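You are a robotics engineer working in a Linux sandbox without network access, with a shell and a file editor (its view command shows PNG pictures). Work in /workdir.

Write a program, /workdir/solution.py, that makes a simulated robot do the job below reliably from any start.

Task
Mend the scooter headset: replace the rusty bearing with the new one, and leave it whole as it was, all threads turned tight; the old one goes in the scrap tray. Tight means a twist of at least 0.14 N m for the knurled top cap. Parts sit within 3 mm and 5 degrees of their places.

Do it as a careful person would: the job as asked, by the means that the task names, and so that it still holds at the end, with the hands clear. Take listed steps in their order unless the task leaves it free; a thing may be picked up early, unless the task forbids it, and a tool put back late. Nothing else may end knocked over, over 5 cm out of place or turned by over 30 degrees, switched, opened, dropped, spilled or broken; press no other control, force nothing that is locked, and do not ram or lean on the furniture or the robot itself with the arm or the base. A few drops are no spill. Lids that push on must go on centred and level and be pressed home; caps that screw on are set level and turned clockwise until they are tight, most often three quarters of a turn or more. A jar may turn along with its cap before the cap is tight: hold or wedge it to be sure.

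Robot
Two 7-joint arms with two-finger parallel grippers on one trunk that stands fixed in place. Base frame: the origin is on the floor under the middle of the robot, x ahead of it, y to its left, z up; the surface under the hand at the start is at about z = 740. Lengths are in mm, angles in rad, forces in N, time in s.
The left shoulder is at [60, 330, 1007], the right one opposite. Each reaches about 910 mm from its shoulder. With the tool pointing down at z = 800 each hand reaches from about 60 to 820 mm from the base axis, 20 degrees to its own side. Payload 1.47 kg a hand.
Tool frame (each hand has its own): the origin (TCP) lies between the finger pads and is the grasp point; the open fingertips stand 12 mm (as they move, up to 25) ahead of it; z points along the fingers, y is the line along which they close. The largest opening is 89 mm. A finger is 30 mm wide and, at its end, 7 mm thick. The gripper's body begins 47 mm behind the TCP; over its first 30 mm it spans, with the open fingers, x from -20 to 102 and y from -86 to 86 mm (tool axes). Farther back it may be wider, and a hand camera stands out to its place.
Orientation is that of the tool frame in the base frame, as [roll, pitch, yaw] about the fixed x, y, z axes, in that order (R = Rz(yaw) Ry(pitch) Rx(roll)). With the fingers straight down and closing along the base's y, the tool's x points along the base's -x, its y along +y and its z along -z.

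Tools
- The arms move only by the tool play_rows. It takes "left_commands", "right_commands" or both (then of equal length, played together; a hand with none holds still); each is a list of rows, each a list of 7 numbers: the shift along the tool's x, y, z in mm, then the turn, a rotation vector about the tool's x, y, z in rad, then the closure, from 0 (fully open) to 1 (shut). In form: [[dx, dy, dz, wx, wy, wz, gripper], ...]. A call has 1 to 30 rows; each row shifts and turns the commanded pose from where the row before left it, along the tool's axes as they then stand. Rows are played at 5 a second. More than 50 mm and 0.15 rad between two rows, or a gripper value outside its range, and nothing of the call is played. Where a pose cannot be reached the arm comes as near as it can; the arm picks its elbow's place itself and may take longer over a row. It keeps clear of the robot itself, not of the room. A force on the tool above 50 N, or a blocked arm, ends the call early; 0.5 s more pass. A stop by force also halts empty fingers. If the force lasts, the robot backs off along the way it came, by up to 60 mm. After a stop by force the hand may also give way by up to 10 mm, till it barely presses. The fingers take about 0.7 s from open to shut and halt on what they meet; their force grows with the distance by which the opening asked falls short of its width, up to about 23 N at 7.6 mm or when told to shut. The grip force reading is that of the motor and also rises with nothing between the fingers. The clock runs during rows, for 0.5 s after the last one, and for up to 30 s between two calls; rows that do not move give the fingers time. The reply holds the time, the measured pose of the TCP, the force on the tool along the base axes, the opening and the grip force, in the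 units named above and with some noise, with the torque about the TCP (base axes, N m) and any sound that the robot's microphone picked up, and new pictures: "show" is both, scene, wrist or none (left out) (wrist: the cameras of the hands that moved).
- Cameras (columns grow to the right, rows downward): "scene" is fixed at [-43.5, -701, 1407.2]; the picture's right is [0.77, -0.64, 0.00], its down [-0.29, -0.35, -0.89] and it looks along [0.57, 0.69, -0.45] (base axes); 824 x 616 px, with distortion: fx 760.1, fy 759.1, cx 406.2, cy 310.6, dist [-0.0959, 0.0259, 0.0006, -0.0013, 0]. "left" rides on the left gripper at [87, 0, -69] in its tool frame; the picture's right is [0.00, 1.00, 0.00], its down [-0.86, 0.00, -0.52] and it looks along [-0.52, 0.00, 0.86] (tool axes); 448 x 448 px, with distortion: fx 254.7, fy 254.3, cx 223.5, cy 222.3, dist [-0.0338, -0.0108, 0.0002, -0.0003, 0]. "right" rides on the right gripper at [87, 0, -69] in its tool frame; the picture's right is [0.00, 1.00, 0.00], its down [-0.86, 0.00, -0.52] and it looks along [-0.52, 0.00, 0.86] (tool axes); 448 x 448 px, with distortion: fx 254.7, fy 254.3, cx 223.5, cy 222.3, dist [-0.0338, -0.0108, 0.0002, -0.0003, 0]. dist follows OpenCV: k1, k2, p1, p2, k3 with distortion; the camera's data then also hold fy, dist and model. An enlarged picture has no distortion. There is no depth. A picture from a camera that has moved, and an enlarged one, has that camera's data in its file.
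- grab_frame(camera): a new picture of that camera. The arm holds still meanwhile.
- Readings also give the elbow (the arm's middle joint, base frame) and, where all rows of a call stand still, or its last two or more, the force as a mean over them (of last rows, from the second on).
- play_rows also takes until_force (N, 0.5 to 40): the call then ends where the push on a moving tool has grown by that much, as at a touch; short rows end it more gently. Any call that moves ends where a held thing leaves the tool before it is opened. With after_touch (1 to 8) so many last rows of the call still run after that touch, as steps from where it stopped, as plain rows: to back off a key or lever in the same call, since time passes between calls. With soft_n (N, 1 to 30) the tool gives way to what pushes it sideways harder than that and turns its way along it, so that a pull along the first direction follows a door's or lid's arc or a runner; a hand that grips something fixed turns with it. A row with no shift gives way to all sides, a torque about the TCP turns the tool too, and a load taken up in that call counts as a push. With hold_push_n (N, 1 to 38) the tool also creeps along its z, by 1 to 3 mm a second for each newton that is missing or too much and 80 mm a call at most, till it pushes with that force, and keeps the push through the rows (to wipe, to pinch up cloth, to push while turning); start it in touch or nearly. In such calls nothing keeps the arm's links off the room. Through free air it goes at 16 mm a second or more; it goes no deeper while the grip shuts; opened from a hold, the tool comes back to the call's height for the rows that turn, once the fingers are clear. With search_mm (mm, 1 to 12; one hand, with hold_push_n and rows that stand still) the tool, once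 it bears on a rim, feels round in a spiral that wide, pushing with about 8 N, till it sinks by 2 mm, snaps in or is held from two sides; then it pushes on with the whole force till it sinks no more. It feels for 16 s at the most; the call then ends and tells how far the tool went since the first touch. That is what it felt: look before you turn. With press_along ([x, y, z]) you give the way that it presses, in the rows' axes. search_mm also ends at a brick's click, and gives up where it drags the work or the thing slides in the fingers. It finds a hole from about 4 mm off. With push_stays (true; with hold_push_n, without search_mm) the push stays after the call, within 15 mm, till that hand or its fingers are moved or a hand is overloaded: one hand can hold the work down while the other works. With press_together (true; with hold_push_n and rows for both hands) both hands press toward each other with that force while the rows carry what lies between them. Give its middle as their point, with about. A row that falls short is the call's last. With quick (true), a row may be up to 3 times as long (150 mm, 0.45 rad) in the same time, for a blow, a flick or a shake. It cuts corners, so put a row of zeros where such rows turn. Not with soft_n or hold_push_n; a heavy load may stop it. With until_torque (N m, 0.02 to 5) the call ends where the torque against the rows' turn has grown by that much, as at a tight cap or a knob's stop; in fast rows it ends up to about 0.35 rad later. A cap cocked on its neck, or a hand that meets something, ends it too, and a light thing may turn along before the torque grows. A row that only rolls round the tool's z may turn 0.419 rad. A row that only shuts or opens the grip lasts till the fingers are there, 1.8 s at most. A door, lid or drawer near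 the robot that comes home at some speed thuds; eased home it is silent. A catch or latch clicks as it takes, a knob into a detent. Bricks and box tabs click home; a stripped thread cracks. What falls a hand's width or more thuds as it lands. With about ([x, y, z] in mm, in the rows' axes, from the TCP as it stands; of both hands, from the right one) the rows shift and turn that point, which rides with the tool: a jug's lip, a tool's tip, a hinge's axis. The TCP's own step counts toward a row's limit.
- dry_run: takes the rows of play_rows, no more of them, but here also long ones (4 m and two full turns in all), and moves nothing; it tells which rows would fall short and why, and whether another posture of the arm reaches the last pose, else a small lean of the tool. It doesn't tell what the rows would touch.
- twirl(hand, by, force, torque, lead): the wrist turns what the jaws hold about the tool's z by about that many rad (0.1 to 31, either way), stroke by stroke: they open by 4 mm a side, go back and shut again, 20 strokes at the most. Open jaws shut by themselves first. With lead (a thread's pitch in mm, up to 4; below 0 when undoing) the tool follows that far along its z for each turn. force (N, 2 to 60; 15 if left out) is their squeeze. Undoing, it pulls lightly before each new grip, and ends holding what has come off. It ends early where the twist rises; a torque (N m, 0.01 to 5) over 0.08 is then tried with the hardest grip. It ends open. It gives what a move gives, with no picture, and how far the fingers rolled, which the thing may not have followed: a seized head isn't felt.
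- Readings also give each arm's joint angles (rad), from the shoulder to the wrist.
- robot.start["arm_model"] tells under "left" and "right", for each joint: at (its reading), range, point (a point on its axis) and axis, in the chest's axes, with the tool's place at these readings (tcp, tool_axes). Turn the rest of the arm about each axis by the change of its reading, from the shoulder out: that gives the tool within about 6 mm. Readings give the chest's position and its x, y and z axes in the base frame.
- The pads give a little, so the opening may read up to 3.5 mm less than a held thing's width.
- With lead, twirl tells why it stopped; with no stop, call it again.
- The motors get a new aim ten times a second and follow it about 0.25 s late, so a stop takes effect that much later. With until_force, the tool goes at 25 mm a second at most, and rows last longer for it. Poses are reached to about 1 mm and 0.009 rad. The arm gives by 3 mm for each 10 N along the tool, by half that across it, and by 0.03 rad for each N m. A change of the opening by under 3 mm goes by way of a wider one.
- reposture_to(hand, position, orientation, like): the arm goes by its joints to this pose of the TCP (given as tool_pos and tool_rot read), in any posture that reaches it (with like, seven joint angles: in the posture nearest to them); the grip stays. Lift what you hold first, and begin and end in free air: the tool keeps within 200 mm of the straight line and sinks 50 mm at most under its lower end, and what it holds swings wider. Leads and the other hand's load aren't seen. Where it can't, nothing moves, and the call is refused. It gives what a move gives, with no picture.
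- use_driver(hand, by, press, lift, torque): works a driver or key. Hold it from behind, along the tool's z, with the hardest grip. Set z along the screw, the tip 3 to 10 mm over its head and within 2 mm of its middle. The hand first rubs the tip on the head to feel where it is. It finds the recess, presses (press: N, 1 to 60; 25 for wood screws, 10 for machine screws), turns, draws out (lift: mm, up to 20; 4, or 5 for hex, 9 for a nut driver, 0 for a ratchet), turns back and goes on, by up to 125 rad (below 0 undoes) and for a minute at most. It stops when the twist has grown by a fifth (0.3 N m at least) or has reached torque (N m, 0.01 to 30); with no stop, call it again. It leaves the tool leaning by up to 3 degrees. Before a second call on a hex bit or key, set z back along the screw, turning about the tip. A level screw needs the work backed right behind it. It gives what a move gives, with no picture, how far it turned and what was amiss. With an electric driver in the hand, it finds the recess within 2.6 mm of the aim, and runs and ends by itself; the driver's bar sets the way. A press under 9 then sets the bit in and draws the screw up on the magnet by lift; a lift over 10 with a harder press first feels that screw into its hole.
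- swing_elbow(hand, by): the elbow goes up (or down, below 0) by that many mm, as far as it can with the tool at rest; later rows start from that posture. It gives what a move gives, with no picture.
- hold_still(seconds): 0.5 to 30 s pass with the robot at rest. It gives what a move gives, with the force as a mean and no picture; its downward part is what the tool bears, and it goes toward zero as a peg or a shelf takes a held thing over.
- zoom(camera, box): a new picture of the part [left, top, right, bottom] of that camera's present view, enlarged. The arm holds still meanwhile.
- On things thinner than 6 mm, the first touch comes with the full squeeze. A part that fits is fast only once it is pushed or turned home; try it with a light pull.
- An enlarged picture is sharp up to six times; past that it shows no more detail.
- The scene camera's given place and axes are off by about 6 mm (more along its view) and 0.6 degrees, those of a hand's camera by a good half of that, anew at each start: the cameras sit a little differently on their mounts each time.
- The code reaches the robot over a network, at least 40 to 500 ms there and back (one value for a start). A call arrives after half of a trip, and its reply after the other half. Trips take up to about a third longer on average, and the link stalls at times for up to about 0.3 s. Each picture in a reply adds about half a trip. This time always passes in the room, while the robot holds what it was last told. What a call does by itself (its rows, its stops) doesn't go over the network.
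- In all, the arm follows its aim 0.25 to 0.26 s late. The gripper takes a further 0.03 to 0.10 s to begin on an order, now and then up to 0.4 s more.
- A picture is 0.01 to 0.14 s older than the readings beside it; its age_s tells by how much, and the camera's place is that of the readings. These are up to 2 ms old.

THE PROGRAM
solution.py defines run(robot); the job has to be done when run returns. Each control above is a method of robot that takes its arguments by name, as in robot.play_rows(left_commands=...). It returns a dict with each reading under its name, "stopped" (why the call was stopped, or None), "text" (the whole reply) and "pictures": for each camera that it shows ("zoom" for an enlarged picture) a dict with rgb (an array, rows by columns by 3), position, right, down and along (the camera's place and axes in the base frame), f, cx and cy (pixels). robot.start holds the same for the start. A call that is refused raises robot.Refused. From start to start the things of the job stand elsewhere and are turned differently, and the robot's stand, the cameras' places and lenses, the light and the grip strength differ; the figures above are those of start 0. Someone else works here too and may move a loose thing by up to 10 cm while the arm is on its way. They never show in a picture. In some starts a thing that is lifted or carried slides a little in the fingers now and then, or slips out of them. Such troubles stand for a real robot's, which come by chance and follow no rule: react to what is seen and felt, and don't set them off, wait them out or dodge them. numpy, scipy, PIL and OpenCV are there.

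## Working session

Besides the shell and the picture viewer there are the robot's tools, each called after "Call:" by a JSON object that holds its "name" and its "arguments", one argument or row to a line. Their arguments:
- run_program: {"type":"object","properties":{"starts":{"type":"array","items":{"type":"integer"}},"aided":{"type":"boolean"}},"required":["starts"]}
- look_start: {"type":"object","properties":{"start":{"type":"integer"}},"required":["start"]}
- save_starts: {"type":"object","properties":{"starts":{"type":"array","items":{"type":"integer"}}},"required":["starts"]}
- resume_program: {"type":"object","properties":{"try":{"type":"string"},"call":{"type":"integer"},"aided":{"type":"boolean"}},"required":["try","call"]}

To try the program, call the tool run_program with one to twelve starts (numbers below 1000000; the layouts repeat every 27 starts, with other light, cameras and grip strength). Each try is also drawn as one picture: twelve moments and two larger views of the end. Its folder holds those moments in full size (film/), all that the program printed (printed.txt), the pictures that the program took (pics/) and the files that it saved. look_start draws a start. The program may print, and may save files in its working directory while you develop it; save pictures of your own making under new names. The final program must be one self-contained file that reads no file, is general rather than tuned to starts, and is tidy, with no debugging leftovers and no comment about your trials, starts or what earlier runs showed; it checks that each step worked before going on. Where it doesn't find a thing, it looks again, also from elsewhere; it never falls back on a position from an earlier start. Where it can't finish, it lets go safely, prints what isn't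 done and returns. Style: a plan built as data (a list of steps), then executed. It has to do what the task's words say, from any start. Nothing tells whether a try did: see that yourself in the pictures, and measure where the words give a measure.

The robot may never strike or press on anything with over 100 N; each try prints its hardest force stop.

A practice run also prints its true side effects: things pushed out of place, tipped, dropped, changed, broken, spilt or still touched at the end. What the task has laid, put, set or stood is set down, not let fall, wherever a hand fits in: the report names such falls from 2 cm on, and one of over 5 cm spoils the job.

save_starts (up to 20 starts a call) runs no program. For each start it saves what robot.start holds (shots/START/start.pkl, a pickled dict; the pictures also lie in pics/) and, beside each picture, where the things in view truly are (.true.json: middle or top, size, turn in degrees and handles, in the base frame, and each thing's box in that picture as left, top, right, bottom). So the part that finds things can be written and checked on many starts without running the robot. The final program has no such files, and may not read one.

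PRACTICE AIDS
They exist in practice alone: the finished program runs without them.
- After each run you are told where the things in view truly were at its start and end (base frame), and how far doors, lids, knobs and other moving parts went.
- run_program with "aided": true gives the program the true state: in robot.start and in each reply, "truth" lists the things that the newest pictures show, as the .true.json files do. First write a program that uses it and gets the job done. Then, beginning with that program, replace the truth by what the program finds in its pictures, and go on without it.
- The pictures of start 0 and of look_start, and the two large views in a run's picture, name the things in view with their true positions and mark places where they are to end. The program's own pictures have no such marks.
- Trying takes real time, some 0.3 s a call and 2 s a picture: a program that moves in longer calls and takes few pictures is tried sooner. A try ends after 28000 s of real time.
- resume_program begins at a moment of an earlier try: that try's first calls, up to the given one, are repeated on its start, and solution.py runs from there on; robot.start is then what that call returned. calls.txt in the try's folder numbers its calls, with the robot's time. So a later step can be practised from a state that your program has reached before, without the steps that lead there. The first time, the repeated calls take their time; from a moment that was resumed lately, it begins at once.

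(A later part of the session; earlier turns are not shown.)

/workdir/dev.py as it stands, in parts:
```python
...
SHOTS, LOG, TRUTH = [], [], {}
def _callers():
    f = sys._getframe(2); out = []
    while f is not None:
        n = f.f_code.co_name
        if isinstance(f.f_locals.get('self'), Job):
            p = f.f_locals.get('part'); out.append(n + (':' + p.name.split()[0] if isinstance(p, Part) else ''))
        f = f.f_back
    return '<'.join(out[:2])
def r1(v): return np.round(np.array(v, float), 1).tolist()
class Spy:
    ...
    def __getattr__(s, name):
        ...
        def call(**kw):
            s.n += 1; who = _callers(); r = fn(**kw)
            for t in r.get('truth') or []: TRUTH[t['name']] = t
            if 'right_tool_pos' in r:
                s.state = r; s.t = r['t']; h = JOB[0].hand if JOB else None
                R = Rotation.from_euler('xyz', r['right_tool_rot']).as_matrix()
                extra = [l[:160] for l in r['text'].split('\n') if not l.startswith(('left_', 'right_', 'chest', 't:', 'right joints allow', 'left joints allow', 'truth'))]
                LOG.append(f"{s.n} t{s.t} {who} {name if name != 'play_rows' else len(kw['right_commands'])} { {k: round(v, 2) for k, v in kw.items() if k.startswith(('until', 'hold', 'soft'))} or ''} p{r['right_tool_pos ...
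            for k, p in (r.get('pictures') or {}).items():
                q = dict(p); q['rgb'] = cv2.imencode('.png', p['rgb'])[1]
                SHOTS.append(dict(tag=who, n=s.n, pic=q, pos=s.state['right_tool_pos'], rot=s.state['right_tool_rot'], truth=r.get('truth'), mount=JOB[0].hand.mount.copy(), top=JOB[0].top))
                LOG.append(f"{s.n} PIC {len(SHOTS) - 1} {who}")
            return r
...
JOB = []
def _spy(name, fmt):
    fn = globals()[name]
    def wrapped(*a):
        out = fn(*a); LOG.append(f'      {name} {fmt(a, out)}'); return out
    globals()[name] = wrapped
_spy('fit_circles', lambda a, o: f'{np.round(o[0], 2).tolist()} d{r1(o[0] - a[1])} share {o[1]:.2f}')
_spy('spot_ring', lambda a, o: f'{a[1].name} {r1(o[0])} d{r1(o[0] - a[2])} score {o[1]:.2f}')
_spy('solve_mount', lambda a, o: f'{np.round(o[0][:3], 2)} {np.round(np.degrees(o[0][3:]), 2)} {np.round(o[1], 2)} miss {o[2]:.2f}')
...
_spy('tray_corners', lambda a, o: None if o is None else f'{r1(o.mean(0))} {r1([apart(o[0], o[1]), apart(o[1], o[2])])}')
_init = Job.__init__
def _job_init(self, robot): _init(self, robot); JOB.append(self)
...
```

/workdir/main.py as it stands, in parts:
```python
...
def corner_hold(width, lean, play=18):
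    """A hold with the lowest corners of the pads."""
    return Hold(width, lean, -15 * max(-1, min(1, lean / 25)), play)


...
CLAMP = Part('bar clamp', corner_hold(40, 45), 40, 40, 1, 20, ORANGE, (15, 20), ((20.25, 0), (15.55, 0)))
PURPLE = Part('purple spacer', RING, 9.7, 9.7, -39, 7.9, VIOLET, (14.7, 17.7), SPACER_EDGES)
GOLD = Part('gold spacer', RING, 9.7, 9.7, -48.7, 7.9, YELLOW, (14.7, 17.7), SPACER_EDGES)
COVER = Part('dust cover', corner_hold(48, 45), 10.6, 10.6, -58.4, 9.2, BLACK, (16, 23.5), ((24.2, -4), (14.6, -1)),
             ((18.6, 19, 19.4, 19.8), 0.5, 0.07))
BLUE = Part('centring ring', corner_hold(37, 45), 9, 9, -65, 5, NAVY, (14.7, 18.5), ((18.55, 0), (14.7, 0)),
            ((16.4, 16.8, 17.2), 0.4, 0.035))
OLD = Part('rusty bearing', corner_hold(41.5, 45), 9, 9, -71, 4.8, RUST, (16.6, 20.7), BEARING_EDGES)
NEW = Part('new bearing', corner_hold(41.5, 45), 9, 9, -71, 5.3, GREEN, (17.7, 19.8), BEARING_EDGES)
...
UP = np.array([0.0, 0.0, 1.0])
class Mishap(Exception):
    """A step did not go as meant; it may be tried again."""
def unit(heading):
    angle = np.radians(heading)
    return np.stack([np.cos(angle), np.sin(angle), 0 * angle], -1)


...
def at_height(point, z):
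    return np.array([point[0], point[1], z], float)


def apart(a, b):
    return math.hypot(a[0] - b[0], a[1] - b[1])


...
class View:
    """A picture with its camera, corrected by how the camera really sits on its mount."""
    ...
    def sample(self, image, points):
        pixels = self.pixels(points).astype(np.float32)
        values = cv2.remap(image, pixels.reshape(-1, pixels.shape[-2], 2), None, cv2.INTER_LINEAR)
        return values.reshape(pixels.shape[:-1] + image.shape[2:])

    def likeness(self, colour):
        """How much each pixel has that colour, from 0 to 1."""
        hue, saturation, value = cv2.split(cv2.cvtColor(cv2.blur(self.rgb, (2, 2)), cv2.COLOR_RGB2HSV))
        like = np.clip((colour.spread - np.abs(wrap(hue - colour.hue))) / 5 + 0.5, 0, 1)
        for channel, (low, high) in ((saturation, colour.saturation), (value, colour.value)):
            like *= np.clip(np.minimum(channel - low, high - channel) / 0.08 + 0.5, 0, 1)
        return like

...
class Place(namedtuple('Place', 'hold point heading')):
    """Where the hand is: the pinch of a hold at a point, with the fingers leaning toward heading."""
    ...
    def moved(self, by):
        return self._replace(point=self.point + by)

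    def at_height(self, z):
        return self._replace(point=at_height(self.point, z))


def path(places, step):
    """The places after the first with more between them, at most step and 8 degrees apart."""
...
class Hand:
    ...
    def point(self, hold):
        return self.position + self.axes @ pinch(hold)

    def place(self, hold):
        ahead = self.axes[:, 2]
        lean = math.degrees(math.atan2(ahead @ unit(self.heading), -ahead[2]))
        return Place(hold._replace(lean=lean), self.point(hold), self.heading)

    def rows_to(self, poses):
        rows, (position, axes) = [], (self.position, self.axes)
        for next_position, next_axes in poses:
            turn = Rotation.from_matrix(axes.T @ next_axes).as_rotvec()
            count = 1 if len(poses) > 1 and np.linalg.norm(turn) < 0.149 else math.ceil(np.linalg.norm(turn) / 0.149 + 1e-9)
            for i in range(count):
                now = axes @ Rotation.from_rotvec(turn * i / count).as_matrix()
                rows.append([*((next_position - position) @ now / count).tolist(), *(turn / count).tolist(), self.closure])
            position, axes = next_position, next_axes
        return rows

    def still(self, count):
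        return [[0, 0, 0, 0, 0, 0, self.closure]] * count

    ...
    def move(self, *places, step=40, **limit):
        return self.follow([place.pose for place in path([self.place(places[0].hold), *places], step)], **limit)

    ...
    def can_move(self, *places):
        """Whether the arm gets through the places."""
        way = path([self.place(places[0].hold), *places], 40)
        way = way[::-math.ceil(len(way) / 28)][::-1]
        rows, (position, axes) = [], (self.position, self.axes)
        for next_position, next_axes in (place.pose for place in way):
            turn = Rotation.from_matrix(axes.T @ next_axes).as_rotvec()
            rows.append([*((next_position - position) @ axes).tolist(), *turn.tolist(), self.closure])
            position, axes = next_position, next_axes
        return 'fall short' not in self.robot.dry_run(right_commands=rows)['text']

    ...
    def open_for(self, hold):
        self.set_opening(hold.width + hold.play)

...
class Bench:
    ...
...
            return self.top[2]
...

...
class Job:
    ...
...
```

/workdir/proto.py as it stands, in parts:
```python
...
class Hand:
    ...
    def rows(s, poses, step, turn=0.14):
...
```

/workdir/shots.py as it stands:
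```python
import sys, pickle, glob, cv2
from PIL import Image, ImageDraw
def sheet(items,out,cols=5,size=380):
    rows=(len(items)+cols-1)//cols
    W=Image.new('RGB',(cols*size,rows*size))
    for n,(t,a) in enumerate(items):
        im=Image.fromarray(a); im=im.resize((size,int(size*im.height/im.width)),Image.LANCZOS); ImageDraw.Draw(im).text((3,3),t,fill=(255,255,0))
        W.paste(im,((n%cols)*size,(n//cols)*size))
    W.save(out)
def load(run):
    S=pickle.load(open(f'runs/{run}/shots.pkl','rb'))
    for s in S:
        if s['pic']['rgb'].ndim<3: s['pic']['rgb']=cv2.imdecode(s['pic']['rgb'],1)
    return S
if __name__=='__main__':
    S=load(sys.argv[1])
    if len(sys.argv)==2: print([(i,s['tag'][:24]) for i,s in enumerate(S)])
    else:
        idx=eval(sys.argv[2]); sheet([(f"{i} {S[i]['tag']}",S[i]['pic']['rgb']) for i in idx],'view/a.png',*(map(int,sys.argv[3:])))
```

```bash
        over = CAP.seat if CAP in self.stack else 0
        return self.top[2] + over + 14 + max(part.height - part.grip, 12)

    def in_tray(self, point):
        return self.tray is not None and cv2.pointPolygonTest(self.tray[:, :2].astype(np.float32), tuple(point[:2]), False) > 0

    def ground(self, point):
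        """The height of what a part at that place stands on."""
        side, back, _ = self.local(point)
        if math.hypot(side, back) < 25:
            return self.top[2]
        on_board = BOARD_SIDES[0] < side < BOARD_SIDES[1] and BOARD_ENDS[0] < back < BOARD_ENDS[1]
        return self.board + (TRAY_FLOOR if self.in_tray(point) else 0) - (0 if on_board else BOARD_THICK)

    def blocks(self, but=None, low=False):
        """All that is in the way, as rows of the lower corner, the upper corner and the radius."""
        def post(point, radius):
            side, back, height = self.local(point)
            return (side, side), (back, back), (-BOARD_THICK, height), radius

        blocks = SCOOTER + OUT_OF_BOUNDS + [post(self.seat(CAP) if CAP in self.stack else self.top, 20)]
        if low:
            blocks.append((BOARD_SIDES, BOARD_ENDS, (-BOARD_THICK, 0), 0))
        if self.tray is not None:
            blocks += [post(a + share * (b - a), 2) for a, b in zip(self.tray, np.roll(self.tray, 1, axis=0))
                       for share in np.arange(0, 1, 0.1)]
        if self.stand is not None and NEW not in self.lying:
            blocks.append(post(self.stand, 18))
        for part, rest in self.lying.items():
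            if part is not but:
                level = abs(rest.axis[2]) > 0.9
                top = rest.middle + (part.body / 2 if level else 20) * UP
                blocks.append(post(top, part.hold.width / 2 if level else 26))
                if rest.lugs is not None:
                    blocks.append(post(top + 24 * at_height(rest.lugs, 0), 12))
        return np.array([[*np.array(spans).T.ravel(), radius] for *spans, radius in blocks])

    def room(self, balls, blocks):
        """The least room between the balls and the blocks."""
        centres = self.local(balls[:, :3])[:, None]
        gaps = np.maximum(np.maximum(blocks[:, :3] - centres, centres - blocks[:, 3:6]), 0)
        sideways = np.maximum(np.hypot(gaps[..., 0], gaps[..., 1]) - blocks[:, 6], 0)
        return (np.hypot(sideways, gaps[..., 2]) - balls[:, 3:]).min()

    def room_at(self, point, but=None):
        """How far the nearest thing on the board is from that place."""
        return self.room(np.array([[*at_height(point, self.board + 2), 0]]), self.blocks(but))

    def bay(self):
        """The free place near the headset over which parts go up and down."""
        def cost(back):
            spot = self.spot(ROW - 10, back, 60)
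            crowding = 200 if self.in_tray(spot) else 2 * max(0, 55 - self.room_at(spot))
            return 0.15 * abs(back) + crowding + strain(Place(RING, spot, self.front))

        return self.spot(ROW - 10, min(range(-120, 300, 20), key=cost), 65)


# ---------------------------------------------------------------- the job

# way_in: the last, straight stretch to the place
Option = namedtuple('Option', 'cost place way_in note', defaults=(np.zeros(3), None))


class Job:
    def __init__(self, robot):
        self.robot = robot
        self.hand = Hand(robot)
        self.bench = None
        self.offset = None        # from the pinch to the held part's top centre, in the tool's frame

    # ------------------------------------------------------------ finding ways

    def clearance(self, places, blocks):
        """The least room that the arm and its load have at these places."""
        balls = [arm_outline(place) for place in places]
        if self.hand.load:
            balls += [[[*place.point, 25]] for place in places]
        return self.bench.room(np.vstack(balls), blocks)

    def route(self, place):
        """The lowest clear way to the place: up, across and down. None if there is none."""
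        start, blocks = self.hand.place(place.hold), self.bench.blocks()
        needed = np.clip(self.clearance([place], blocks) - 1, 0, 8)
        lowest = max(start.point[2], place.point[2])
        for height in np.arange(lowest, max(self.bench.top[2] + 110, lowest + 1), 20):
            way = [start.at_height(height), place.at_height(height), place]
            if self.clearance([way[0], *path(way, 15)], blocks) >= needed:
                return way
        return None

    def travel(self, place):
        way = self.route(place)
        if way is None:
            raise Mishap('there is no clear way for the hand')
        self.hand.move(*way)

    def ease_arm(self):
        """Puts the empty arm back in an easy posture if it has wound itself up."""
        if self.hand.wound_up and not self.hand.load:
            free_air = Place(RING, self.bench.spot(110, 40, BOARD_DROP + 75), self.bench.front)
            self.travel(free_air)
            self.hand.unwind(free_air)

    def go_to_best(self, options, but=None):
        """Goes to where the way in of the best option begins, of those that are clear and in reach."""
        bench, rated = self.bench, []
        blocks = {low: bench.blocks(but, low) for low in (False, True)}
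        for option in options:
            cost = option.cost + strain(option.place)
            balls = arm_outline(option.place)[FINGER_BALLS:]
            if cost < option.cost + 250 and (balls[:, 2] - balls[:, 3]).min() > bench.board + 2:
                sweep = [option.place.moved(-share * option.way_in) for share in (0, 0.2, 0.5, 1)]
                room = bench.room(np.vstack([arm_outline(place) for place in sweep]),
                                  blocks[bool(option.place.point[2] < bench.board)])
                if room > 1:
                    rated.append((cost + 6 * max(0, 10 - room), option))
        for _, option in sorted(rated, key=lambda entry: entry[0])[:25]:
            way = self.route(option.place.moved(-option.way_in))
            if way and self.hand.can_move(*way, option.place):
                self.hand.move(*way)
                return option
        return None

    # ------------------------------------------------------------ looking round

    def rest_left_arm(self):
        self.hand.state = self.robot.reposture_to(hand='left', **LEFT_REST)
        if np.linalg.norm(np.subtract(self.hand.state['left_tool_pos'], LEFT_REST['position'])) > 30:
            raise Mishap('the left arm is not out of the way')

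    def find_headset(self):
        hand, rays = self.hand, []
        lookouts = [Place(RING, np.array(point, float), 90) for point in LOOKOUTS]
        hand.unwind(lookouts[0])
        for lookout in lookouts:
            hand.move(lookout)
            ray = clamp_ray(hand.look())
            if ray is None:
                continue
            clamps = [point for point, gap in (crossing(ray, other) for other in rays) if gap < 15]
            if clamps:
                break
            rays.append(ray)
        else:
            raise Mishap('the headset is not to be seen')
        guess = clamps[0] + (CAP.seat + CLAMP.height / 2 - 5) * UP
        hand.move(Place(RING, guess + 65 * UP, 90))
        view = hand.look_at(guess, 130)
        for _, rough in spots(view, CAP, guess, 35):
            top, share = fit_circles(view, rough, CAP.edges, 5, 24)
            if share > 0.3:
                break
        else:
            raise Mishap('the top cap is not to be seen')
        self.bench = Bench(top - CAP.seat * UP)
        self.calibrate(CAP)
        self.bench.rear = self.clamp_heading()

    def cap_heading(self, turn):
        return bearing_of(self.bench.top - SHOULDER) + turn

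    def calibrate(self, part):
        """Looks at the topmost part from all sides, to learn its place and the camera's seat."""
        hand, bench, pictures = self.hand, self.bench, []
        mount, centre = hand.mount, bench.seat(part)
        self.ease_arm()
        self.travel(Place(RING, centre + 30 * UP, bench.front))
        for hold, heading in ((RING, bench.front), (CAP.hold, self.cap_heading(50)), (CAP.hold, self.cap_heading(-50)),
                              (RING, self.cap_heading(-55)), (CAP.hold, self.cap_heading(0))):
            hand.move(Place(hold, centre + (22 if hold is RING else 16) * UP, heading))
            pictures.append(hand.look_at(centre, 85).picture)
        for span, depth in ((9, 10), (2, 4), (1, 2)):
            views = [View(picture, mount) for picture in pictures]
            fits = [fit_circles(view, centre, part.edges, span, depth) for view in views]
            mount, centre, miss = solve_mount(views, [fit[0] for fit in fits])
        if miss > 0.9 or min(fit[1] for fit in fits) < 0.25:
            raise Mishap(f'the views of the {part.name} do not agree')
        hand.mount, bench.top = mount, centre - part.seat * UP

    def clamp_heading(self):
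        bench = self.bench
        self.travel(Place(RING, bench.top + 40 * UP, bench.front))
        return lug_heading(self.hand.look_at(bench.seat(CLAMP), 90), bench.seat(CLAMP))

    def find_tray(self):
        bench = self.bench
        for side, back in ((110, 60), (130, -70), (130, 250), (20, 130), (-70, 250)):
            self.travel(Place(RING, bench.spot(side, back, BOARD_DROP + 60), bench.front))
            corners = tray_corners(self.hand.look(), bench.spot(70, 0, TRAY_RIM), 450)
            if corners is not None:
                bench.tray = corners
                return
        raise Mishap('the scrap tray is not to be seen')

    def inspect(self, target, size, rises):
        """A picture of target from one of those heights, from straight above if that can be; or None."""
        bench, options = self.bench, []
        hold, scooter = corner_hold(min(self.hand.opening, 70), 45), bench.blocks()[:len(SCOOTER)]
        for rise, side, slant, turn in product(rises, (0, 60, -60, 130, -130, 220), (0, 0.3, 0.8), (0, -30, -60, -90, 30)):
            if slant == 0 and (side or size > 150):
                continue
            heading = bench.front + turn
            place = Place(hold, target + rise * UP + side * bench.frame[0] - slant * (rise + 137) * unit(heading), heading)
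            position, axes = place.pose
            sight = position + axes @ self.hand.eye - target
            if abs(sight @ axes[:, 1]) < 0.65 * abs(sight @ axes @ self.hand.eye_axes[:, 2]):
                line = np.array([[*(target + share * sight), 0] for share in np.arange(0.15, 1, 0.07)])
                hidden = 0 if size > 150 or target[2] > bench.top[2] else max(0, 24 - bench.room(line, scooter))
                options.append(Option(0.4 * rise + 0.5 * abs(side) + 90 * slant + 0.3 * abs(turn) + 15 * hidden, place))
        return self.go_to_best(options) and self.hand.look_at(target, size)

    def likely_places(self, part):
        """Yields where the part was last, and then whatever looks like it from there outward."""
        bench = self.bench
        last = bench.lying[part].middle if part in bench.lying else None
        sweep = [bench.spot(side, back) for side in (ROW, -110, 380) for back in range(-530, 700, 240)]
        sweep.sort(key=lambda spot: apart(spot, bench.spot(ROW, 0) if last is None else last))
        if last is not None:
            yield last
            sweep.insert(0, at_height(last, bench.board))
        tried = [rest.middle for other, rest in bench.lying.items() if other is not part and part is CAP]
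        for spot in sweep:
            self.hand.set_opening(OPEN)
            view = self.inspect(spot, 340, (170, 260, 350))
            for _, guess in (spots(view, part, spot + min(part.height, 22) * UP, 230)[:3] if view else ()):
                if all(apart(guess, other) > 20 for other in tried):
                    tried.append(guess)
                    yield guess

    def locate(self, part):
        """Finds out where and how a loose part lies."""
        bench = self.bench
        known = bench.lying.get(part)
        self.ease_arm()
        self.hand.set_opening(part.hold.width + part.hold.play if known and known.sure else OPEN)
        for guess in self.likely_places(part):
            for _ in range(3):
                ground = bench.ground(guess)
                view = self.inspect(at_height(guess, ground + part.height), 100, (40, 100, 180, 270))
                rest = view and make_out(view, part, at_height(guess, ground + part.height), ground)
                if rest is None:
                    break
                if known and known.sure and apart(rest.middle, known.middle) < 6 and rest.axis[2] < -0.9 and part is not CAP:
                    rest = rest._replace(axis=UP, sure=True)
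                if apart(rest.middle, guess) < 9 and bench.ground(rest.middle) == ground:
                    bench.lying[part] = rest
                    return rest
                guess = rest.middle
        raise Mishap(f'the {part.name} is not to be found')

    def find_new_bearing(self):
        self.bench.stand = self.locate(NEW).middle - NEW.body / 2 * UP

    def sight_steerer(self, view):
        """Follows the steerer's top, as the scooter gives a little in its chocks."""
        for span in (4, 14):
            top, share = fit_circles(view, self.bench.top, STEERER_EDGES, span, 0)
            if share > 0.5:
                self.bench.top = at_height(top, self.bench.top[2])
                return

    def shows_on_top(self, part):
        """Whether the part is seen at its seat."""
        bench = self.bench
        if part is CAP:
            self.travel(Place(RING, bench.seat(CAP) + 30 * UP, bench.front))
            top, share = fit_circles(self.hand.look_at(bench.seat(CAP), 85), bench.seat(CAP), CAP.edges, 4, 8)
            return share > 0.3 and apart(top, bench.top) < 3
        self.travel(Place(RING, bench.top + 50 * unit(bench.rear) + 30 * UP, bench.front))
        view = self.hand.look_at((bench.seat(part) + bench.top) / 2, 90)
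        self.sight_steerer(view)
        near_side = unit(bench.rear + np.arange(-60, 61, 5.0))
        face = bench.seat(part) + np.linspace(part.band[0] + 0.7, part.band[1] - 0.7, 4)[:, None, None] * near_side
        return view.sample(view.likeness(part.colour), face).mean() > 0.45

    def see_in_hand(self, part):
        """Measures how the part sits in the fingers."""
        hand = self.hand
        expected = hand.point(part.hold) + part.grip * UP
        view = hand.look_at(expected, 85)
        top, share = fit_circles(view, expected, part.edges, 6, 8)
        if share < 0.3:
            raise Mishap(f'the {part.name} does not sit right in the fingers')
        self.offset = (top - hand.point(part.hold)) @ hand.axes
        return view

    def held_top(self, part):
        return self.hand.point(part.hold) + self.hand.axes @ self.offset

    def holding_at(self, part, top, heading):
        """The place that has the held part's top centre at top."""
        place = Place(part.hold, top, heading)
        return place.moved(-place.axes @ self.offset)

    # ------------------------------------------------------------ loose parts

    def grips(self, part, rest):
        """The ways to take a loose part. The note is the lean at which to lay it down again, if it must be."""
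        bench, tilt = self.bench, angle_between(rest.axis, UP)
        level = not 20 < tilt < 160
        along = rest.axis if not level else rest.lugs
        headings = range(-140, 215, 10) if along is None else [in_wrist_range(bearing_of(along) + turn) for turn in (0, 180)]
        if level:
            width = part.hold.width
            depth = part.grip if tilt < 90 or part is CLAMP else part.body - 1.2
            point = rest.middle + (part.body / 2 - depth) * UP
        else:
            lugs_out = part is CLAMP and abs(rest.lugs[2]) < 0.7
            width = part.hold.width + (LUGS if lugs_out else 0)
            point = rest.middle - 5 * UP + (LUGS / 2 * at_height(rest.lugs, 0) if lugs_out else 0)
        for heading, lean, play in product(headings, LEANS, (18, 10)):
            hold = corner_hold(width, lean, play) if level else Hold(width, lean, 0, play)
            sense = -np.sign(lean + 0.1) if level else np.sign(rest.axis @ unit(heading))
            after = lean + sense * min(tilt, 90 if part is CLAMP else TOPPLE)
            lugs_back = part is not CLAMP or rest.lugs @ unit(heading) < 0
            if rest.sure and lean == part.hold.lean and lugs_back:
                cost, after = 0, None
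            elif tilt > 20 and LEAN_LIMITS[0] <= after <= LEAN_LIMITS[1]:
                cost = 150 + 0.3 * abs(after - 20)
            else:
                cost, after = 400 + 0.5 * abs(lean - 20), lean
            place = Place(hold, point, heading)
            cost += 0.3 * abs(heading - bench.front) + 5 * (18 - play)
            yield Option(cost, place, -45 * UP, after)
            if lean >= 45:
                yield Option(cost + 40, place, 80 * place.axes[:, 2], after)

    def close_on(self, part, place, slack=0):
        """Comes to the place with the open fingers round the part and takes hold of it, if it can."""
        hand = self.hand
        if hand.move(place, step=10, until_force=7):
            return False
        hand.trim(place)
        return hand.grasp(part, place.hold, slack)

    def pick_up(self, part):
        """Takes a loose part; if it lies awkwardly, lays it down in a better way until it can be taken well."""
        hand, bench = self.hand, self.bench
        for _ in range(7):
            rest = self.locate(part)
            option = self.go_to_best(self.grips(part, rest), but=part)
            if option is None:
                raise Mishap(f'the {part.name} is out of reach')
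            hand.open_for(option.place.hold)
            if not self.close_on(part, option.place, slack=0 if option.note is None else 15):
                hand.open_for(option.place.hold)
                hand.move(option.place.moved(-option.way_in), step=15)
                continue
            del bench.lying[part]
            hand.shift(-option.way_in * (25 / 45 if option.note is None and option.way_in[2] == -45 else 1), step=10)
            if option.note is None:
                return
            heading = bench.front
            laid = Place(option.place.hold._replace(lean=option.note), np.zeros(3), 0).axes @ option.place.axes.T
            if part is CLAMP and (laid @ rest.axis)[2] > 0.9:
                heading = in_wrist_range(bench.rear - bearing_of(laid @ rest.lugs))
            self.lay_down(option.note, heading)
        raise Mishap(f'the {part.name} cannot be taken up')

    def lay_down(self, lean, heading, distance=0):
        """Lowers the held part on a free spot, about that distance from the bay, and lets go.

        Tells how high the pinch was over the board then.
        """
        hand, bench, part = self.hand, self.bench, self.hand.load
        hold, bay, options = hand.hold._replace(lean=lean, play=18), bench.bay(), []
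        wanted = part.hold.width / 2 + (35 if part in (CAP, CLAMP) else 20)
        for side, back in product((ROW, ROW - 35, ROW + 35), range(-280, 470, 20)):
            spot = bench.spot(side, back, 4)
            room = bench.room_at(spot)
            if room > wanted - 12 and not bench.in_tray(spot) and (apart(spot, bay) > 65 or not distance):
                cost = (abs(side - ROW) + 0.15 * abs(apart(spot, bay) - distance) + 4 * max(0, wanted - room)
                        + strain(Place(part.hold, spot, bench.front)))
                for turn in (0, -25, 25, -50, 50, -90, 90):
                    place = Place(hold, spot, heading + turn)
                    balls = arm_outline(place)
                    place = place.moved((bench.board + 0.5 - (balls[:, 2] - balls[:, 3])[:FINGER_BALLS].min()) * UP)
                    balls = arm_outline(place)[FINGER_BALLS:]
                    place = place.moved(max(0, bench.board + 3 - (balls[:, 2] - balls[:, 3]).min()) * UP)
                    options.append(Option(cost + 0.5 * abs(turn), place, (place.point[2] - bench.board - 55) * UP))
        option = self.go_to_best(options)
        if option is None:
            raise Mishap(f'there is no room for the {part.name}')
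        hand.move(option.place, step=3, until_force=2.5)
        point = hand.point(hold)
        bench.lying[part] = Rest(point)
        hand.set_opening(hand.opening + hold.play)
        hand.shift(45 * UP, step=15)
        return point[2] - bench.board

    def carry_down(self):
        """Takes the held part from over the headset down into the bay."""
        hand, bench = self.hand, self.bench
        if hand.point(hand.hold)[2] > bench.board + 200:
            self.travel(Place(hand.hold, bench.bay(), bench.front))

    def put_aside(self, part):
        """Takes the part off and lays it in the row; the first go farthest, so that none is carried over another."""
        bench = self.bench
        self.take(part)
        self.carry_down()
        height = self.lay_down(part.hold.lean, bench.front, 40 * len(bench.stack) + 30)
        bench.lying[part] = bench.lying[part]._replace(sure=abs(height - part.height + part.grip) < 4)
        self.locate(part)

    def scrap(self, part):
        hand, bench = self.hand, self.bench
        self.take(part)
        self.carry_down()
        for _ in range(4):
            middle = at_height(bench.tray.mean(0), bench.ground(bench.tray.mean(0)) + part.height)
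            option = self.go_to_best(
                Option(0.3 * abs(heading - bench.front),
                       Place(part.hold._replace(play=12), middle - part.grip * UP, heading), -80 * UP)
                for heading in range(-140, 215, 10))
            corners = option and tray_corners(hand.look(), bench.tray.mean(0), 200)
            if corners is None:
                self.find_tray()
                continue
            bench.tray = corners
            if apart(corners.mean(0), middle) < 12:
                break
        else:
            raise Mishap('the scrap tray cannot be made out')
        middle, heading = at_height(bench.tray.mean(0), middle[2]), option.place.heading
        self.see_in_hand(part)
        hand.move(self.holding_at(part, middle + 30 * UP, heading))
        touched = hand.move(self.holding_at(part, middle - 7 * UP, heading), step=3, until_force=2.5)
        if not touched or abs(self.held_top(part)[2] - middle[2]) > 4:
            hand.shift(45 * UP)
            raise Mishap(f'the {part.name} did not come to stand in the tray')
        bench.lying[part] = Rest(middle - part.body / 2 * UP)
        hand.open_for(option.place.hold)
        hand.shift(85 * UP, step=15)
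        corners = tray_corners(hand.look(), bench.tray.mean(0), 200)
        if corners is None:
            self.find_tray()
        else:
            bench.tray = corners
        seen = fit_circles(hand.look_at(middle, 100), middle, part.edges, 8, 4)[1] > 0.3
        if not (seen and bench.in_tray(middle) or bench.in_tray(self.locate(part).middle)):
            raise Mishap(f'the {part.name} is not in the tray')

    # ------------------------------------------------------------ the stack

    def take(self, part):
        """Gets the part into the hand from wherever it is."""
        if part not in self.bench.stack:
            self.pick_up(part)
            self.see_in_hand(part)
        elif part is CAP:
            self.unscrew_cap()
        else:
            self.pull_off(part)

    def lift_off(self, part, hold):
        """Draws the held part up off the steerer; False if it sticks."""
        hand, bench = self.hand, self.bench
        clear = Place(hold, at_height(bench.top, bench.top[2] + part.height - part.grip + 12), hand.heading)
        for _ in range(5):
            if not hand.move(clear, step=5, until_force=8):
                if part in bench.stack:
                    bench.stack.remove(part)
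                return True
            if hand.force[2] < -20:
                break
        return False

    def pull_off(self, part):
        hand, bench = self.hand, self.bench
        self.ease_arm()
        heading = in_wrist_range(self.clamp_heading() + 180) if part is CLAMP else bench.front
        if not self.shows_on_top(part):
            raise Mishap(f'the {part.name} is not on top of the stack')
        hand.open_for(part.hold)
        self.travel(Place(part.hold, bench.top + 25 * UP, heading))
        place = Place(part.hold, bench.seat(part) - part.grip * UP, heading)
        for _ in range(2):
            if self.close_on(part, place):
                break
            place = place.moved(math.copysign(0.8, hand.opening - part.hold.width) * UP)
            hand.open_for(part.hold)
        else:
            raise Mishap(f'the fingers did not close on the {part.name}')
        if not self.lift_off(part, part.hold):
            raise Mishap(f'the {part.name} sticks on the steerer')

    def thread_on(self, part, heading):
        """Lowers the held part over the steerer, or the cap into it, till it is seated."""
        hand, bench = self.hand, self.bench
        for _ in range(3):
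            hand.move(self.holding_at(part, bench.top + (part.height + 6) * UP, heading))
            view = self.see_in_hand(part)
            if part is not CAP:
                self.sight_steerer(view)
            if part is CLAMP:
                heading = hand.heading + wrap(bench.rear - lug_heading(view, self.held_top(part)))
            mouth = bench.top + part.height * UP
            place = self.holding_at(part, mouth + 3 * UP, heading)
            hand.move(place)
            hand.trim(place, 0.5)
            hand.move(self.holding_at(part, mouth - 9 * UP, heading), step=2, until_force=3.5)
            if self.held_top(part)[2] < mouth[2] - (4 if part is CAP else 5):
                break
        else:
            raise Mishap(f'the {part.name} does not go on')
        if part is CAP:
            return
        for _ in range(6):
            hand.move(self.holding_at(part, bench.seat(part) - 3 * UP, heading), step=4, until_force=6)
            if self.held_top(part)[2] < bench.seat(part)[2] + 1.8 or hand.force[2] > 12:
                break
        if self.held_top(part)[2] > bench.seat(part)[2] + 4.5:
            raise Mishap(f'the {part.name} does not go down to its seat')

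    def bring(self, part, heading):
        """Takes the part and puts it on the steerer, still held."""
        hand, bench = self.hand, self.bench
        self.take(part)
        if hand.point(part.hold)[2] < bench.board + 200:
            self.travel(Place(part.hold, bench.bay(), bench.front))
        else:
            self.see_in_hand(part)
        self.travel(Place(part.hold, at_height(bench.top, bench.carry_height(part)), heading))
        self.thread_on(part, heading)
        bench.stack.append(part)

    def leave_headset(self, hold):
        """Opens the fingers and rises clear of the steerer."""
        hand, bench = self.hand, self.bench
        hand.open_for(hold)
        hand.shift(max(bench.carry_height(PURPLE) + 4 - hand.point(hold)[2], 1) * UP, step=20)

    def fit(self, part):
        self.bring(part, self.bench.front)
        self.leave_headset(part.hold)
        if not self.shows_on_top(part):
            raise Mishap(f'the {part.name} is not seen at its seat')
        if part is CLAMP and abs(wrap(self.clamp_heading() - self.bench.rear)) > 2.5:
            raise Mishap('the bar clamp is not in line with the scooter')

    # ------------------------------------------------------------ the cap

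    def turn_cap(self, height, end, **limit):
        """Turns about the steerer to that heading, following the thread from that height."""
        hand = self.hand
        start = Place(CAP.hold, at_height(self.bench.top, height), hand.heading)
        rise = THREAD_PITCH * (end - start.heading) / 360
        way = path([start, start.moved(rise * UP)._replace(heading=end)], 40)
        return hand.follow([place.pose for place in way], **limit)

    def regrip_cap(self, height, heading):
        hand = self.hand
        hand.open_for(CAP.hold)
        place = Place(CAP.hold, at_height(self.bench.top, height), heading)
        hand.move(place.moved(UP), place)
        hand.trim(place, 1.2)
        if not hand.grasp(CAP, CAP.hold):
            raise Mishap('the fingers did not close on the top cap')

    def come_round_cap(self):
        hand, bench = self.hand, self.bench
        self.ease_arm()
        hand.open_for(CAP.hold)
        self.travel(Place(CAP.hold, bench.seat(CAP) + 16 * UP, self.cap_heading(0)))
        if hand.move(Place(CAP.hold, bench.seat(CAP) - (CAP.grip - 1) * UP, self.cap_heading(0)), step=10, until_force=8):
            raise Mishap('something is in the way of the fingers at the top cap')

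    def unscrew_cap(self):
        hand, bench = self.hand, self.bench
        lowest = bench.seat(CAP)[2] - CAP.grip
        self.come_round_cap()
        for stroke in range(30):
            self.regrip_cap(lowest + min(stroke * THREAD_PITCH * STROKE / 360, 4.5), self.cap_heading(-STROKE / 2))
            self.turn_cap(hand.point(CAP.hold)[2], self.cap_heading(STROKE / 2))
            if not hand.shift(20 * UP, step=2, until_force=5 + max(0, hand.force[2])):
                bench.stack.remove(CAP)
                return
        raise Mishap('the top cap does not come off')

    def screw_on_cap(self):
        hand, bench = self.hand, self.bench
        start, end = self.cap_heading(STROKE / 2), self.cap_heading(-STROKE / 2)
        lowest = bench.seat(CAP)[2] - CAP.grip
        if CAP in bench.stack:
            self.come_round_cap()
            self.regrip_cap(lowest + 2, start)
        else:
            self.bring(CAP, start)
        height = hand.point(CAP.hold)[2] - 0.5
        for _ in range(24):
            if self.turn_cap(height, end, until_torque=0.12):
                break
            height = max(height - THREAD_PITCH * STROKE / 360, lowest)
            self.regrip_cap(height, start)
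        else:
            raise Mishap('the top cap does not get tight')
        self.regrip_cap(lowest, start)
        slack = hand.twist
        for _ in range(15):
            self.turn_cap(lowest, hand.heading - 3)
            if hand.twist - slack > 2.2 * TIGHT:
                break
        twist = hand.twist - slack
        hand.open_for(CAP.hold)
        hand.move(Place(CAP.hold, at_height(bench.top, lowest + 1), self.cap_heading(0)))
        self.leave_headset(CAP.hold)
        if twist < 1.3 * TIGHT:
            raise Mishap('the top cap is not tight')

    def check_headset(self):
        bench = self.bench
        if abs(wrap(self.clamp_heading() - bench.rear)) > 4.5:
            raise Mishap('the bar clamp has turned')
        top, share = fit_circles(self.hand.look_at(bench.seat(CAP), 85), bench.seat(CAP), CAP.edges, 3, 8)
        if share < 0.3 or top[2] > bench.seat(CAP)[2] + 5:
            raise Mishap('the top cap does not sit down on the clamp')

    # ------------------------------------------------------------ after a mishap

    def recover(self):
        """Gets the hand empty and clear of the work, and notes where the part in hand has ended."""
        hand, bench = self.hand, self.bench
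        if bench is None:
            return
        part, point = hand.load or hand.lost, hand.point(hand.hold)
        at_headset = apart(point, bench.top) < 20
        on_steerer = at_headset and abs(hand.opening - STEERER_WIDTH) < 2 and point[2] < bench.top[2] + 1
        if hand.lost and hand.closure == 1 and hand.opening > 4 and not on_steerer:
            hand.load, hand.load_width, hand.lost = part, hand.opening, None
        if hand.load and (not at_headset or self.lift_off(part, hand.hold)):
            self.carry_down()
            self.lay_down(hand.hold.lean, bench.front)
            return
        if at_headset:
            self.leave_headset(corner_hold(COVER.hold.width, hand.hold.lean))
        else:
            hand.set_opening(max(hand.opening, hand.hold.width + hand.hold.play))
            if point[2] < bench.top[2]:
                hand.shift(30 * UP, step=5, until_force=10)
        if part:
            hand.lost = part
            on_stack = point[2] > bench.board + 200 and self.shows_on_top(part)
            bench.stack = [other for other in bench.stack if other is not part] + [part] * int(on_stack)
            if not on_stack:
                bench.lying[part] = Rest(at_height(point, bench.ground(point) + part.height / 2))
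            hand.lost = None

    def withdraw(self):
        self.travel(Place(RING, self.bench.spot(130, 120, BOARD_DROP + 130), self.bench.front))
        self.hand.set_opening(OPEN)


# ---------------------------------------------------------------- the plan

Step = namedtuple('Step', 'words action things', defaults=((),))
UPPER_RINGS = (CLAMP, PURPLE, GOLD, COVER, BLUE)
PLAN = [
    Step('move the left arm out of the way', Job.rest_left_arm),
    Step('find the headset', Job.find_headset),
    Step('find the scrap tray', Job.find_tray),
    Step('find the new bearing', Job.find_new_bearing),
    Step('unscrew the top cap and put it aside', Job.put_aside, (CAP,)),
    Step('measure the open headset', Job.calibrate, (CLAMP,)),
    *[Step(f'take off the {part.name}', Job.put_aside, (part,)) for part in UPPER_RINGS],
    Step('put the rusty bearing in the scrap tray', Job.scrap, (OLD,)),
    *[Step(f'fit the {part.name}', Job.fit, (part,)) for part in (NEW, *reversed(UPPER_RINGS))],
    Step('screw the top cap on tight', Job.screw_on_cap),
    Step('check the headset', Job.check_headset),
    Step('take the hand away', Job.withdraw),
]
TRIES = 6


def carry_out(job, step, after_mishap=False):
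    """Tries the step until it works; tells the last trouble if it never does."""
    last = None
    for _ in range(TRIES):
        try:
            if after_mishap:
                job.recover()
            step.action(job, *step.things)
            return None
        except (Mishap, job.robot.Refused) as trouble:
            after_mishap, last = True, trouble
    return last


def run(robot):
    job = Job(robot)
    for number, step in enumerate(PLAN):
        trouble = carry_out(job, step)
        if trouble:
            if job.bench:
                carry_out(job, PLAN[-1], after_mishap=True)
            print(f'Stopped because {trouble}. Not done:', '; '.join(left.words for left in PLAN[number:-1]))
            return
    print('The headset is mended.')
EOF
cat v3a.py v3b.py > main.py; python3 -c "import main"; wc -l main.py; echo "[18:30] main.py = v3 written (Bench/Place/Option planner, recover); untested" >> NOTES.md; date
```

```text
1404 main.py
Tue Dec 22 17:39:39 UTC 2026
```

```bash
cd /workdir; python3 - <<'EOF'
s=open('main.py').read()
def rep(a,b,n=1):
    global s
    assert s.count(a)>=1,a
    assert n!=1 or s.count(a)==1,(s.count(a),a)
    s=s.replace(a,b)
def cut(a,b): 
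    i=s.index(a); j=s.index(b,i); return s[i:j]
rep(cut("    def rows_to(self","    def still("),'''    def rows_to(self, poses, longest=1):
        rows, (position, axes) = [], (self.position, self.axes)
        for next_position, next_axes in poses:
            shift, turn = next_position - position, Rotation.from_matrix(axes.T @ next_axes).as_rotvec()
            count = 1 + int(max(np.linalg.norm(shift) / 49, np.linalg.norm(turn) / 0.149) / longest)
            for i in range(count):
                now = axes @ Rotation.from_rotvec(turn * i / count).as_matrix()
                rows.append([*(shift @ now / count).tolist(), *(turn / count).tolist(), self.closure])
            position, axes = next_position, next_axes
        return rows

''')
rep(cut("        way = way[::-math.ceil","        return 'fall short'"),'''        rows = self.rows_to([place.pose for place in way[::-math.ceil(len(way) / 30)][::-1]], longest=10)
''')
rep("blocks[bool(option.place.point[2] < bench.board)])","blocks[bool(bench.ground(option.place.point) < bench.board)])")
rep("key=lambda entry: entry[0])[:25]","key=lambda entry: entry[0])[:60]")
rep("corner_hold(min(self.hand.opening, 70), 45), bench","corner_hold(self.hand.opening, 45, 0), bench")
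rep("yield Option(cost, place, -45 * UP, after)","yield Option(cost, place, -35 * UP, after)")
rep("    def grips(self, part, rest):","    def grips(self, part, rest, failed):")
rep("""            cost += 0.3 * abs(heading - bench.front) + 5 * (18 - play)
""","""            cost += 0.3 * abs(heading - bench.front) + 5 * (18 - play)
            cost += 250 * sum(apart(point, other.point) < 10 and abs(heading - other.heading) < 25 and lean == other.hold.lean
                              for other in failed)
""")
rep("""        hand, bench = self.hand, self.bench
        for _ in range(7):
""","""        hand, bench, failed = self.hand, self.bench, []
        for _ in range(8):
""")
rep("self.grips(part, rest), but=part","self.grips(part, rest, failed), but=part")
rep("""                hand.open_for(option.place.hold)
                hand.move(option.place.moved(-option.way_in), step=15)
""","""                failed.append(option.place)
                hand.open_for(option.place.hold)
                hand.move(option.place.moved(-option.way_in), step=15)
""")
rep("""            hand.shift(-option.way_in * (25 / 45 if option.note is None and option.way_in[2] == -45 else 1), step=10)
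""","""            if hand.shift(-option.way_in, step=5, until_force=12):
                raise Mishap(f'the {part.name} is caught on something')
""")
rep("min(range(-120, 300, 20), key=cost), 65)","min(range(-120, 300, 20), key=cost), 50)")
rep("(place.point[2] - bench.board - 55) * UP","(place.point[2] - bench.board - 50) * UP")
rep("clear = Place(hold, at_height(bench.top, bench.top[2] + part.height - part.grip + 12), hand.heading)",
    "height = max(bench.top[2] + part.height - part.grip + 12, hand.point(hold)[2])\n        clear = Place(hold, at_height(bench.top, height), hand.heading)")
rep("if self.stand is not None and NEW not in self.lying:","if self.stand is not None:")
rep("self.bench.rear)) > 2.5:","self.bench.rear)) > 3.2:")
open('main.py','w').write(s)
d=open('dev.py').read()
d=d.replace("top=JOB[0].top","top=JOB[0].bench and JOB[0].bench.top")
d=d.replace("_spy('spot_ring', lambda a, o: f'{a[1].name} {r1(o[0])} d{r1(o[0] - a[2])} score {o[1]:.2f}')",
"_spy('spots', lambda a, o: f'{a[1].name} ' + ' '.join(f'{r1(p)}:{s:.2f}' for s, p in o[:4]))\n_spy('make_out', lambda a, o: o and f'{a[1].name} {r1(o.middle)} axis{r1(o.axis)} lugs{o.lugs is not None and r1(o.lugs)} sure {o.sure}')")
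d=d.replace("_init = Job.__init__","""_best = Job.go_to_best
def _go(self, options, but=None):
    t = time.process_time(); o = _best(self, options, but)
    LOG.append(f'      option {o and (round(o.cost), r1(o.place.hold), r1(o.place.point), round(o.place.heading), r1(o.way_in), o.note and round(o.note))} cpu {time.process_time() - t:.1f}'); return o
Job.go_to_best = _go
_init = Job.__init__""")
d=d.replace("            for k, p in (r.get('pictures')","            elif name == 'dry_run' and 'fall short' in r['text']: LOG.append(f'{s.n} DRY {r[\"text\"][:200]}')\n            for k, p in (r.get('pictures')")
d=d.replace("if isinstance(f.f_locals.get('self'), Job):","if isinstance(f.f_locals.get('self'), Job) and n not in ('_go', 'travel', 'go_to_best'):")
open('dev.py','w').write(d)
EOF
grep -h "pull_off" runs/015_*/log.txt | grep -a "asked" | sed 's/ q\[.*//' | cut -c1-150 | awk '{print $3,$(NF-3),$(NF-2),$(NF-1)}' | head -20
python3 - <<'EOF'
import glob,sys,collections
sys.path.insert(0,'/workdir')
from main import *
from shots import load
P={'bar':CLAMP,'purple':PURPLE,'gold':GOLD,'dust':COVER,'centring':BLUE,'rusty':OLD,'new':NEW}
above={PURPLE:CLAMP,GOLD:PURPLE,COVER:GOLD,BLUE:COVER,OLD:BLUE,NEW:BLUE}
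R=collections.defaultdict(list)
def val(v,top,part):
    near=unit(-90+np.arange(-60,61,5.0)); face=top+part.seat*UP+np.linspace(part.band[0]+0.7,part.band[1]-0.7,4)[:,None,None]*near
    return v.sample(v.likeness(part.colour),face).mean()
for d in sorted(glob.glob('/workdir/runs/015_*')):
    for s in load(d[14:]):
        if s['tag'].startswith('shows_on_top'):
            p=P[s['tag'].split(':')[1].split('<')[0]]; v=View(s['pic'],s['mount'])
            R[p.name+' present'].append(val(v,s['top'],p))
            if p in above: R[above[p].name+' absent'].append(val(v,s['top'],above[p]))
for k in sorted(R): print(k,np.percentile(R[k],[0,10,50,90,100]).round(2))
EOF
for r in 0 3 11 15 18 19 25; do grep lug_heading runs/015_start$r/log.txt | awk '{printf "%s ",$2}'; echo; done
```

```text
bar clamp absent [0. 0. 0. 0. 0.]
bar clamp present [1. 1. 1. 1. 1.]
centring ring absent [0. 0. 0. 0. 0.]
centring ring present [0.89 0.97 1.   1.   1.  ]
dust cover absent [0.03 0.04 0.08 0.16 0.18]
dust cover present [0.89 0.92 0.95 1.   1.  ]
gold spacer absent [0. 0. 0. 0. 0.]
gold spacer present [0.77 0.86 0.99 1.   1.  ]
new bearing present [0.3  0.32 0.88 1.   1.  ]
purple spacer absent [0. 0. 0. 0. 0.]
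purple spacer present [0.87 0.94 1.   1.   1.  ]
rusty bearing present [0.95 0.95 0.99 1.   1.  ]
-89.8 -89.1 -89.6 -90.8 
-90.0 -89.9 -90.5 -91.0 
-90.4 -91.1 -90.5 -88.4 
-89.9 -90.1 -90.1 -87.9 -87.7 
-90.4 -91.5 -89.6 -90.6 
-89.5 -89.9 -89.1 -89.2 
-90.4 -90.3 -91.0 -91.5 
```

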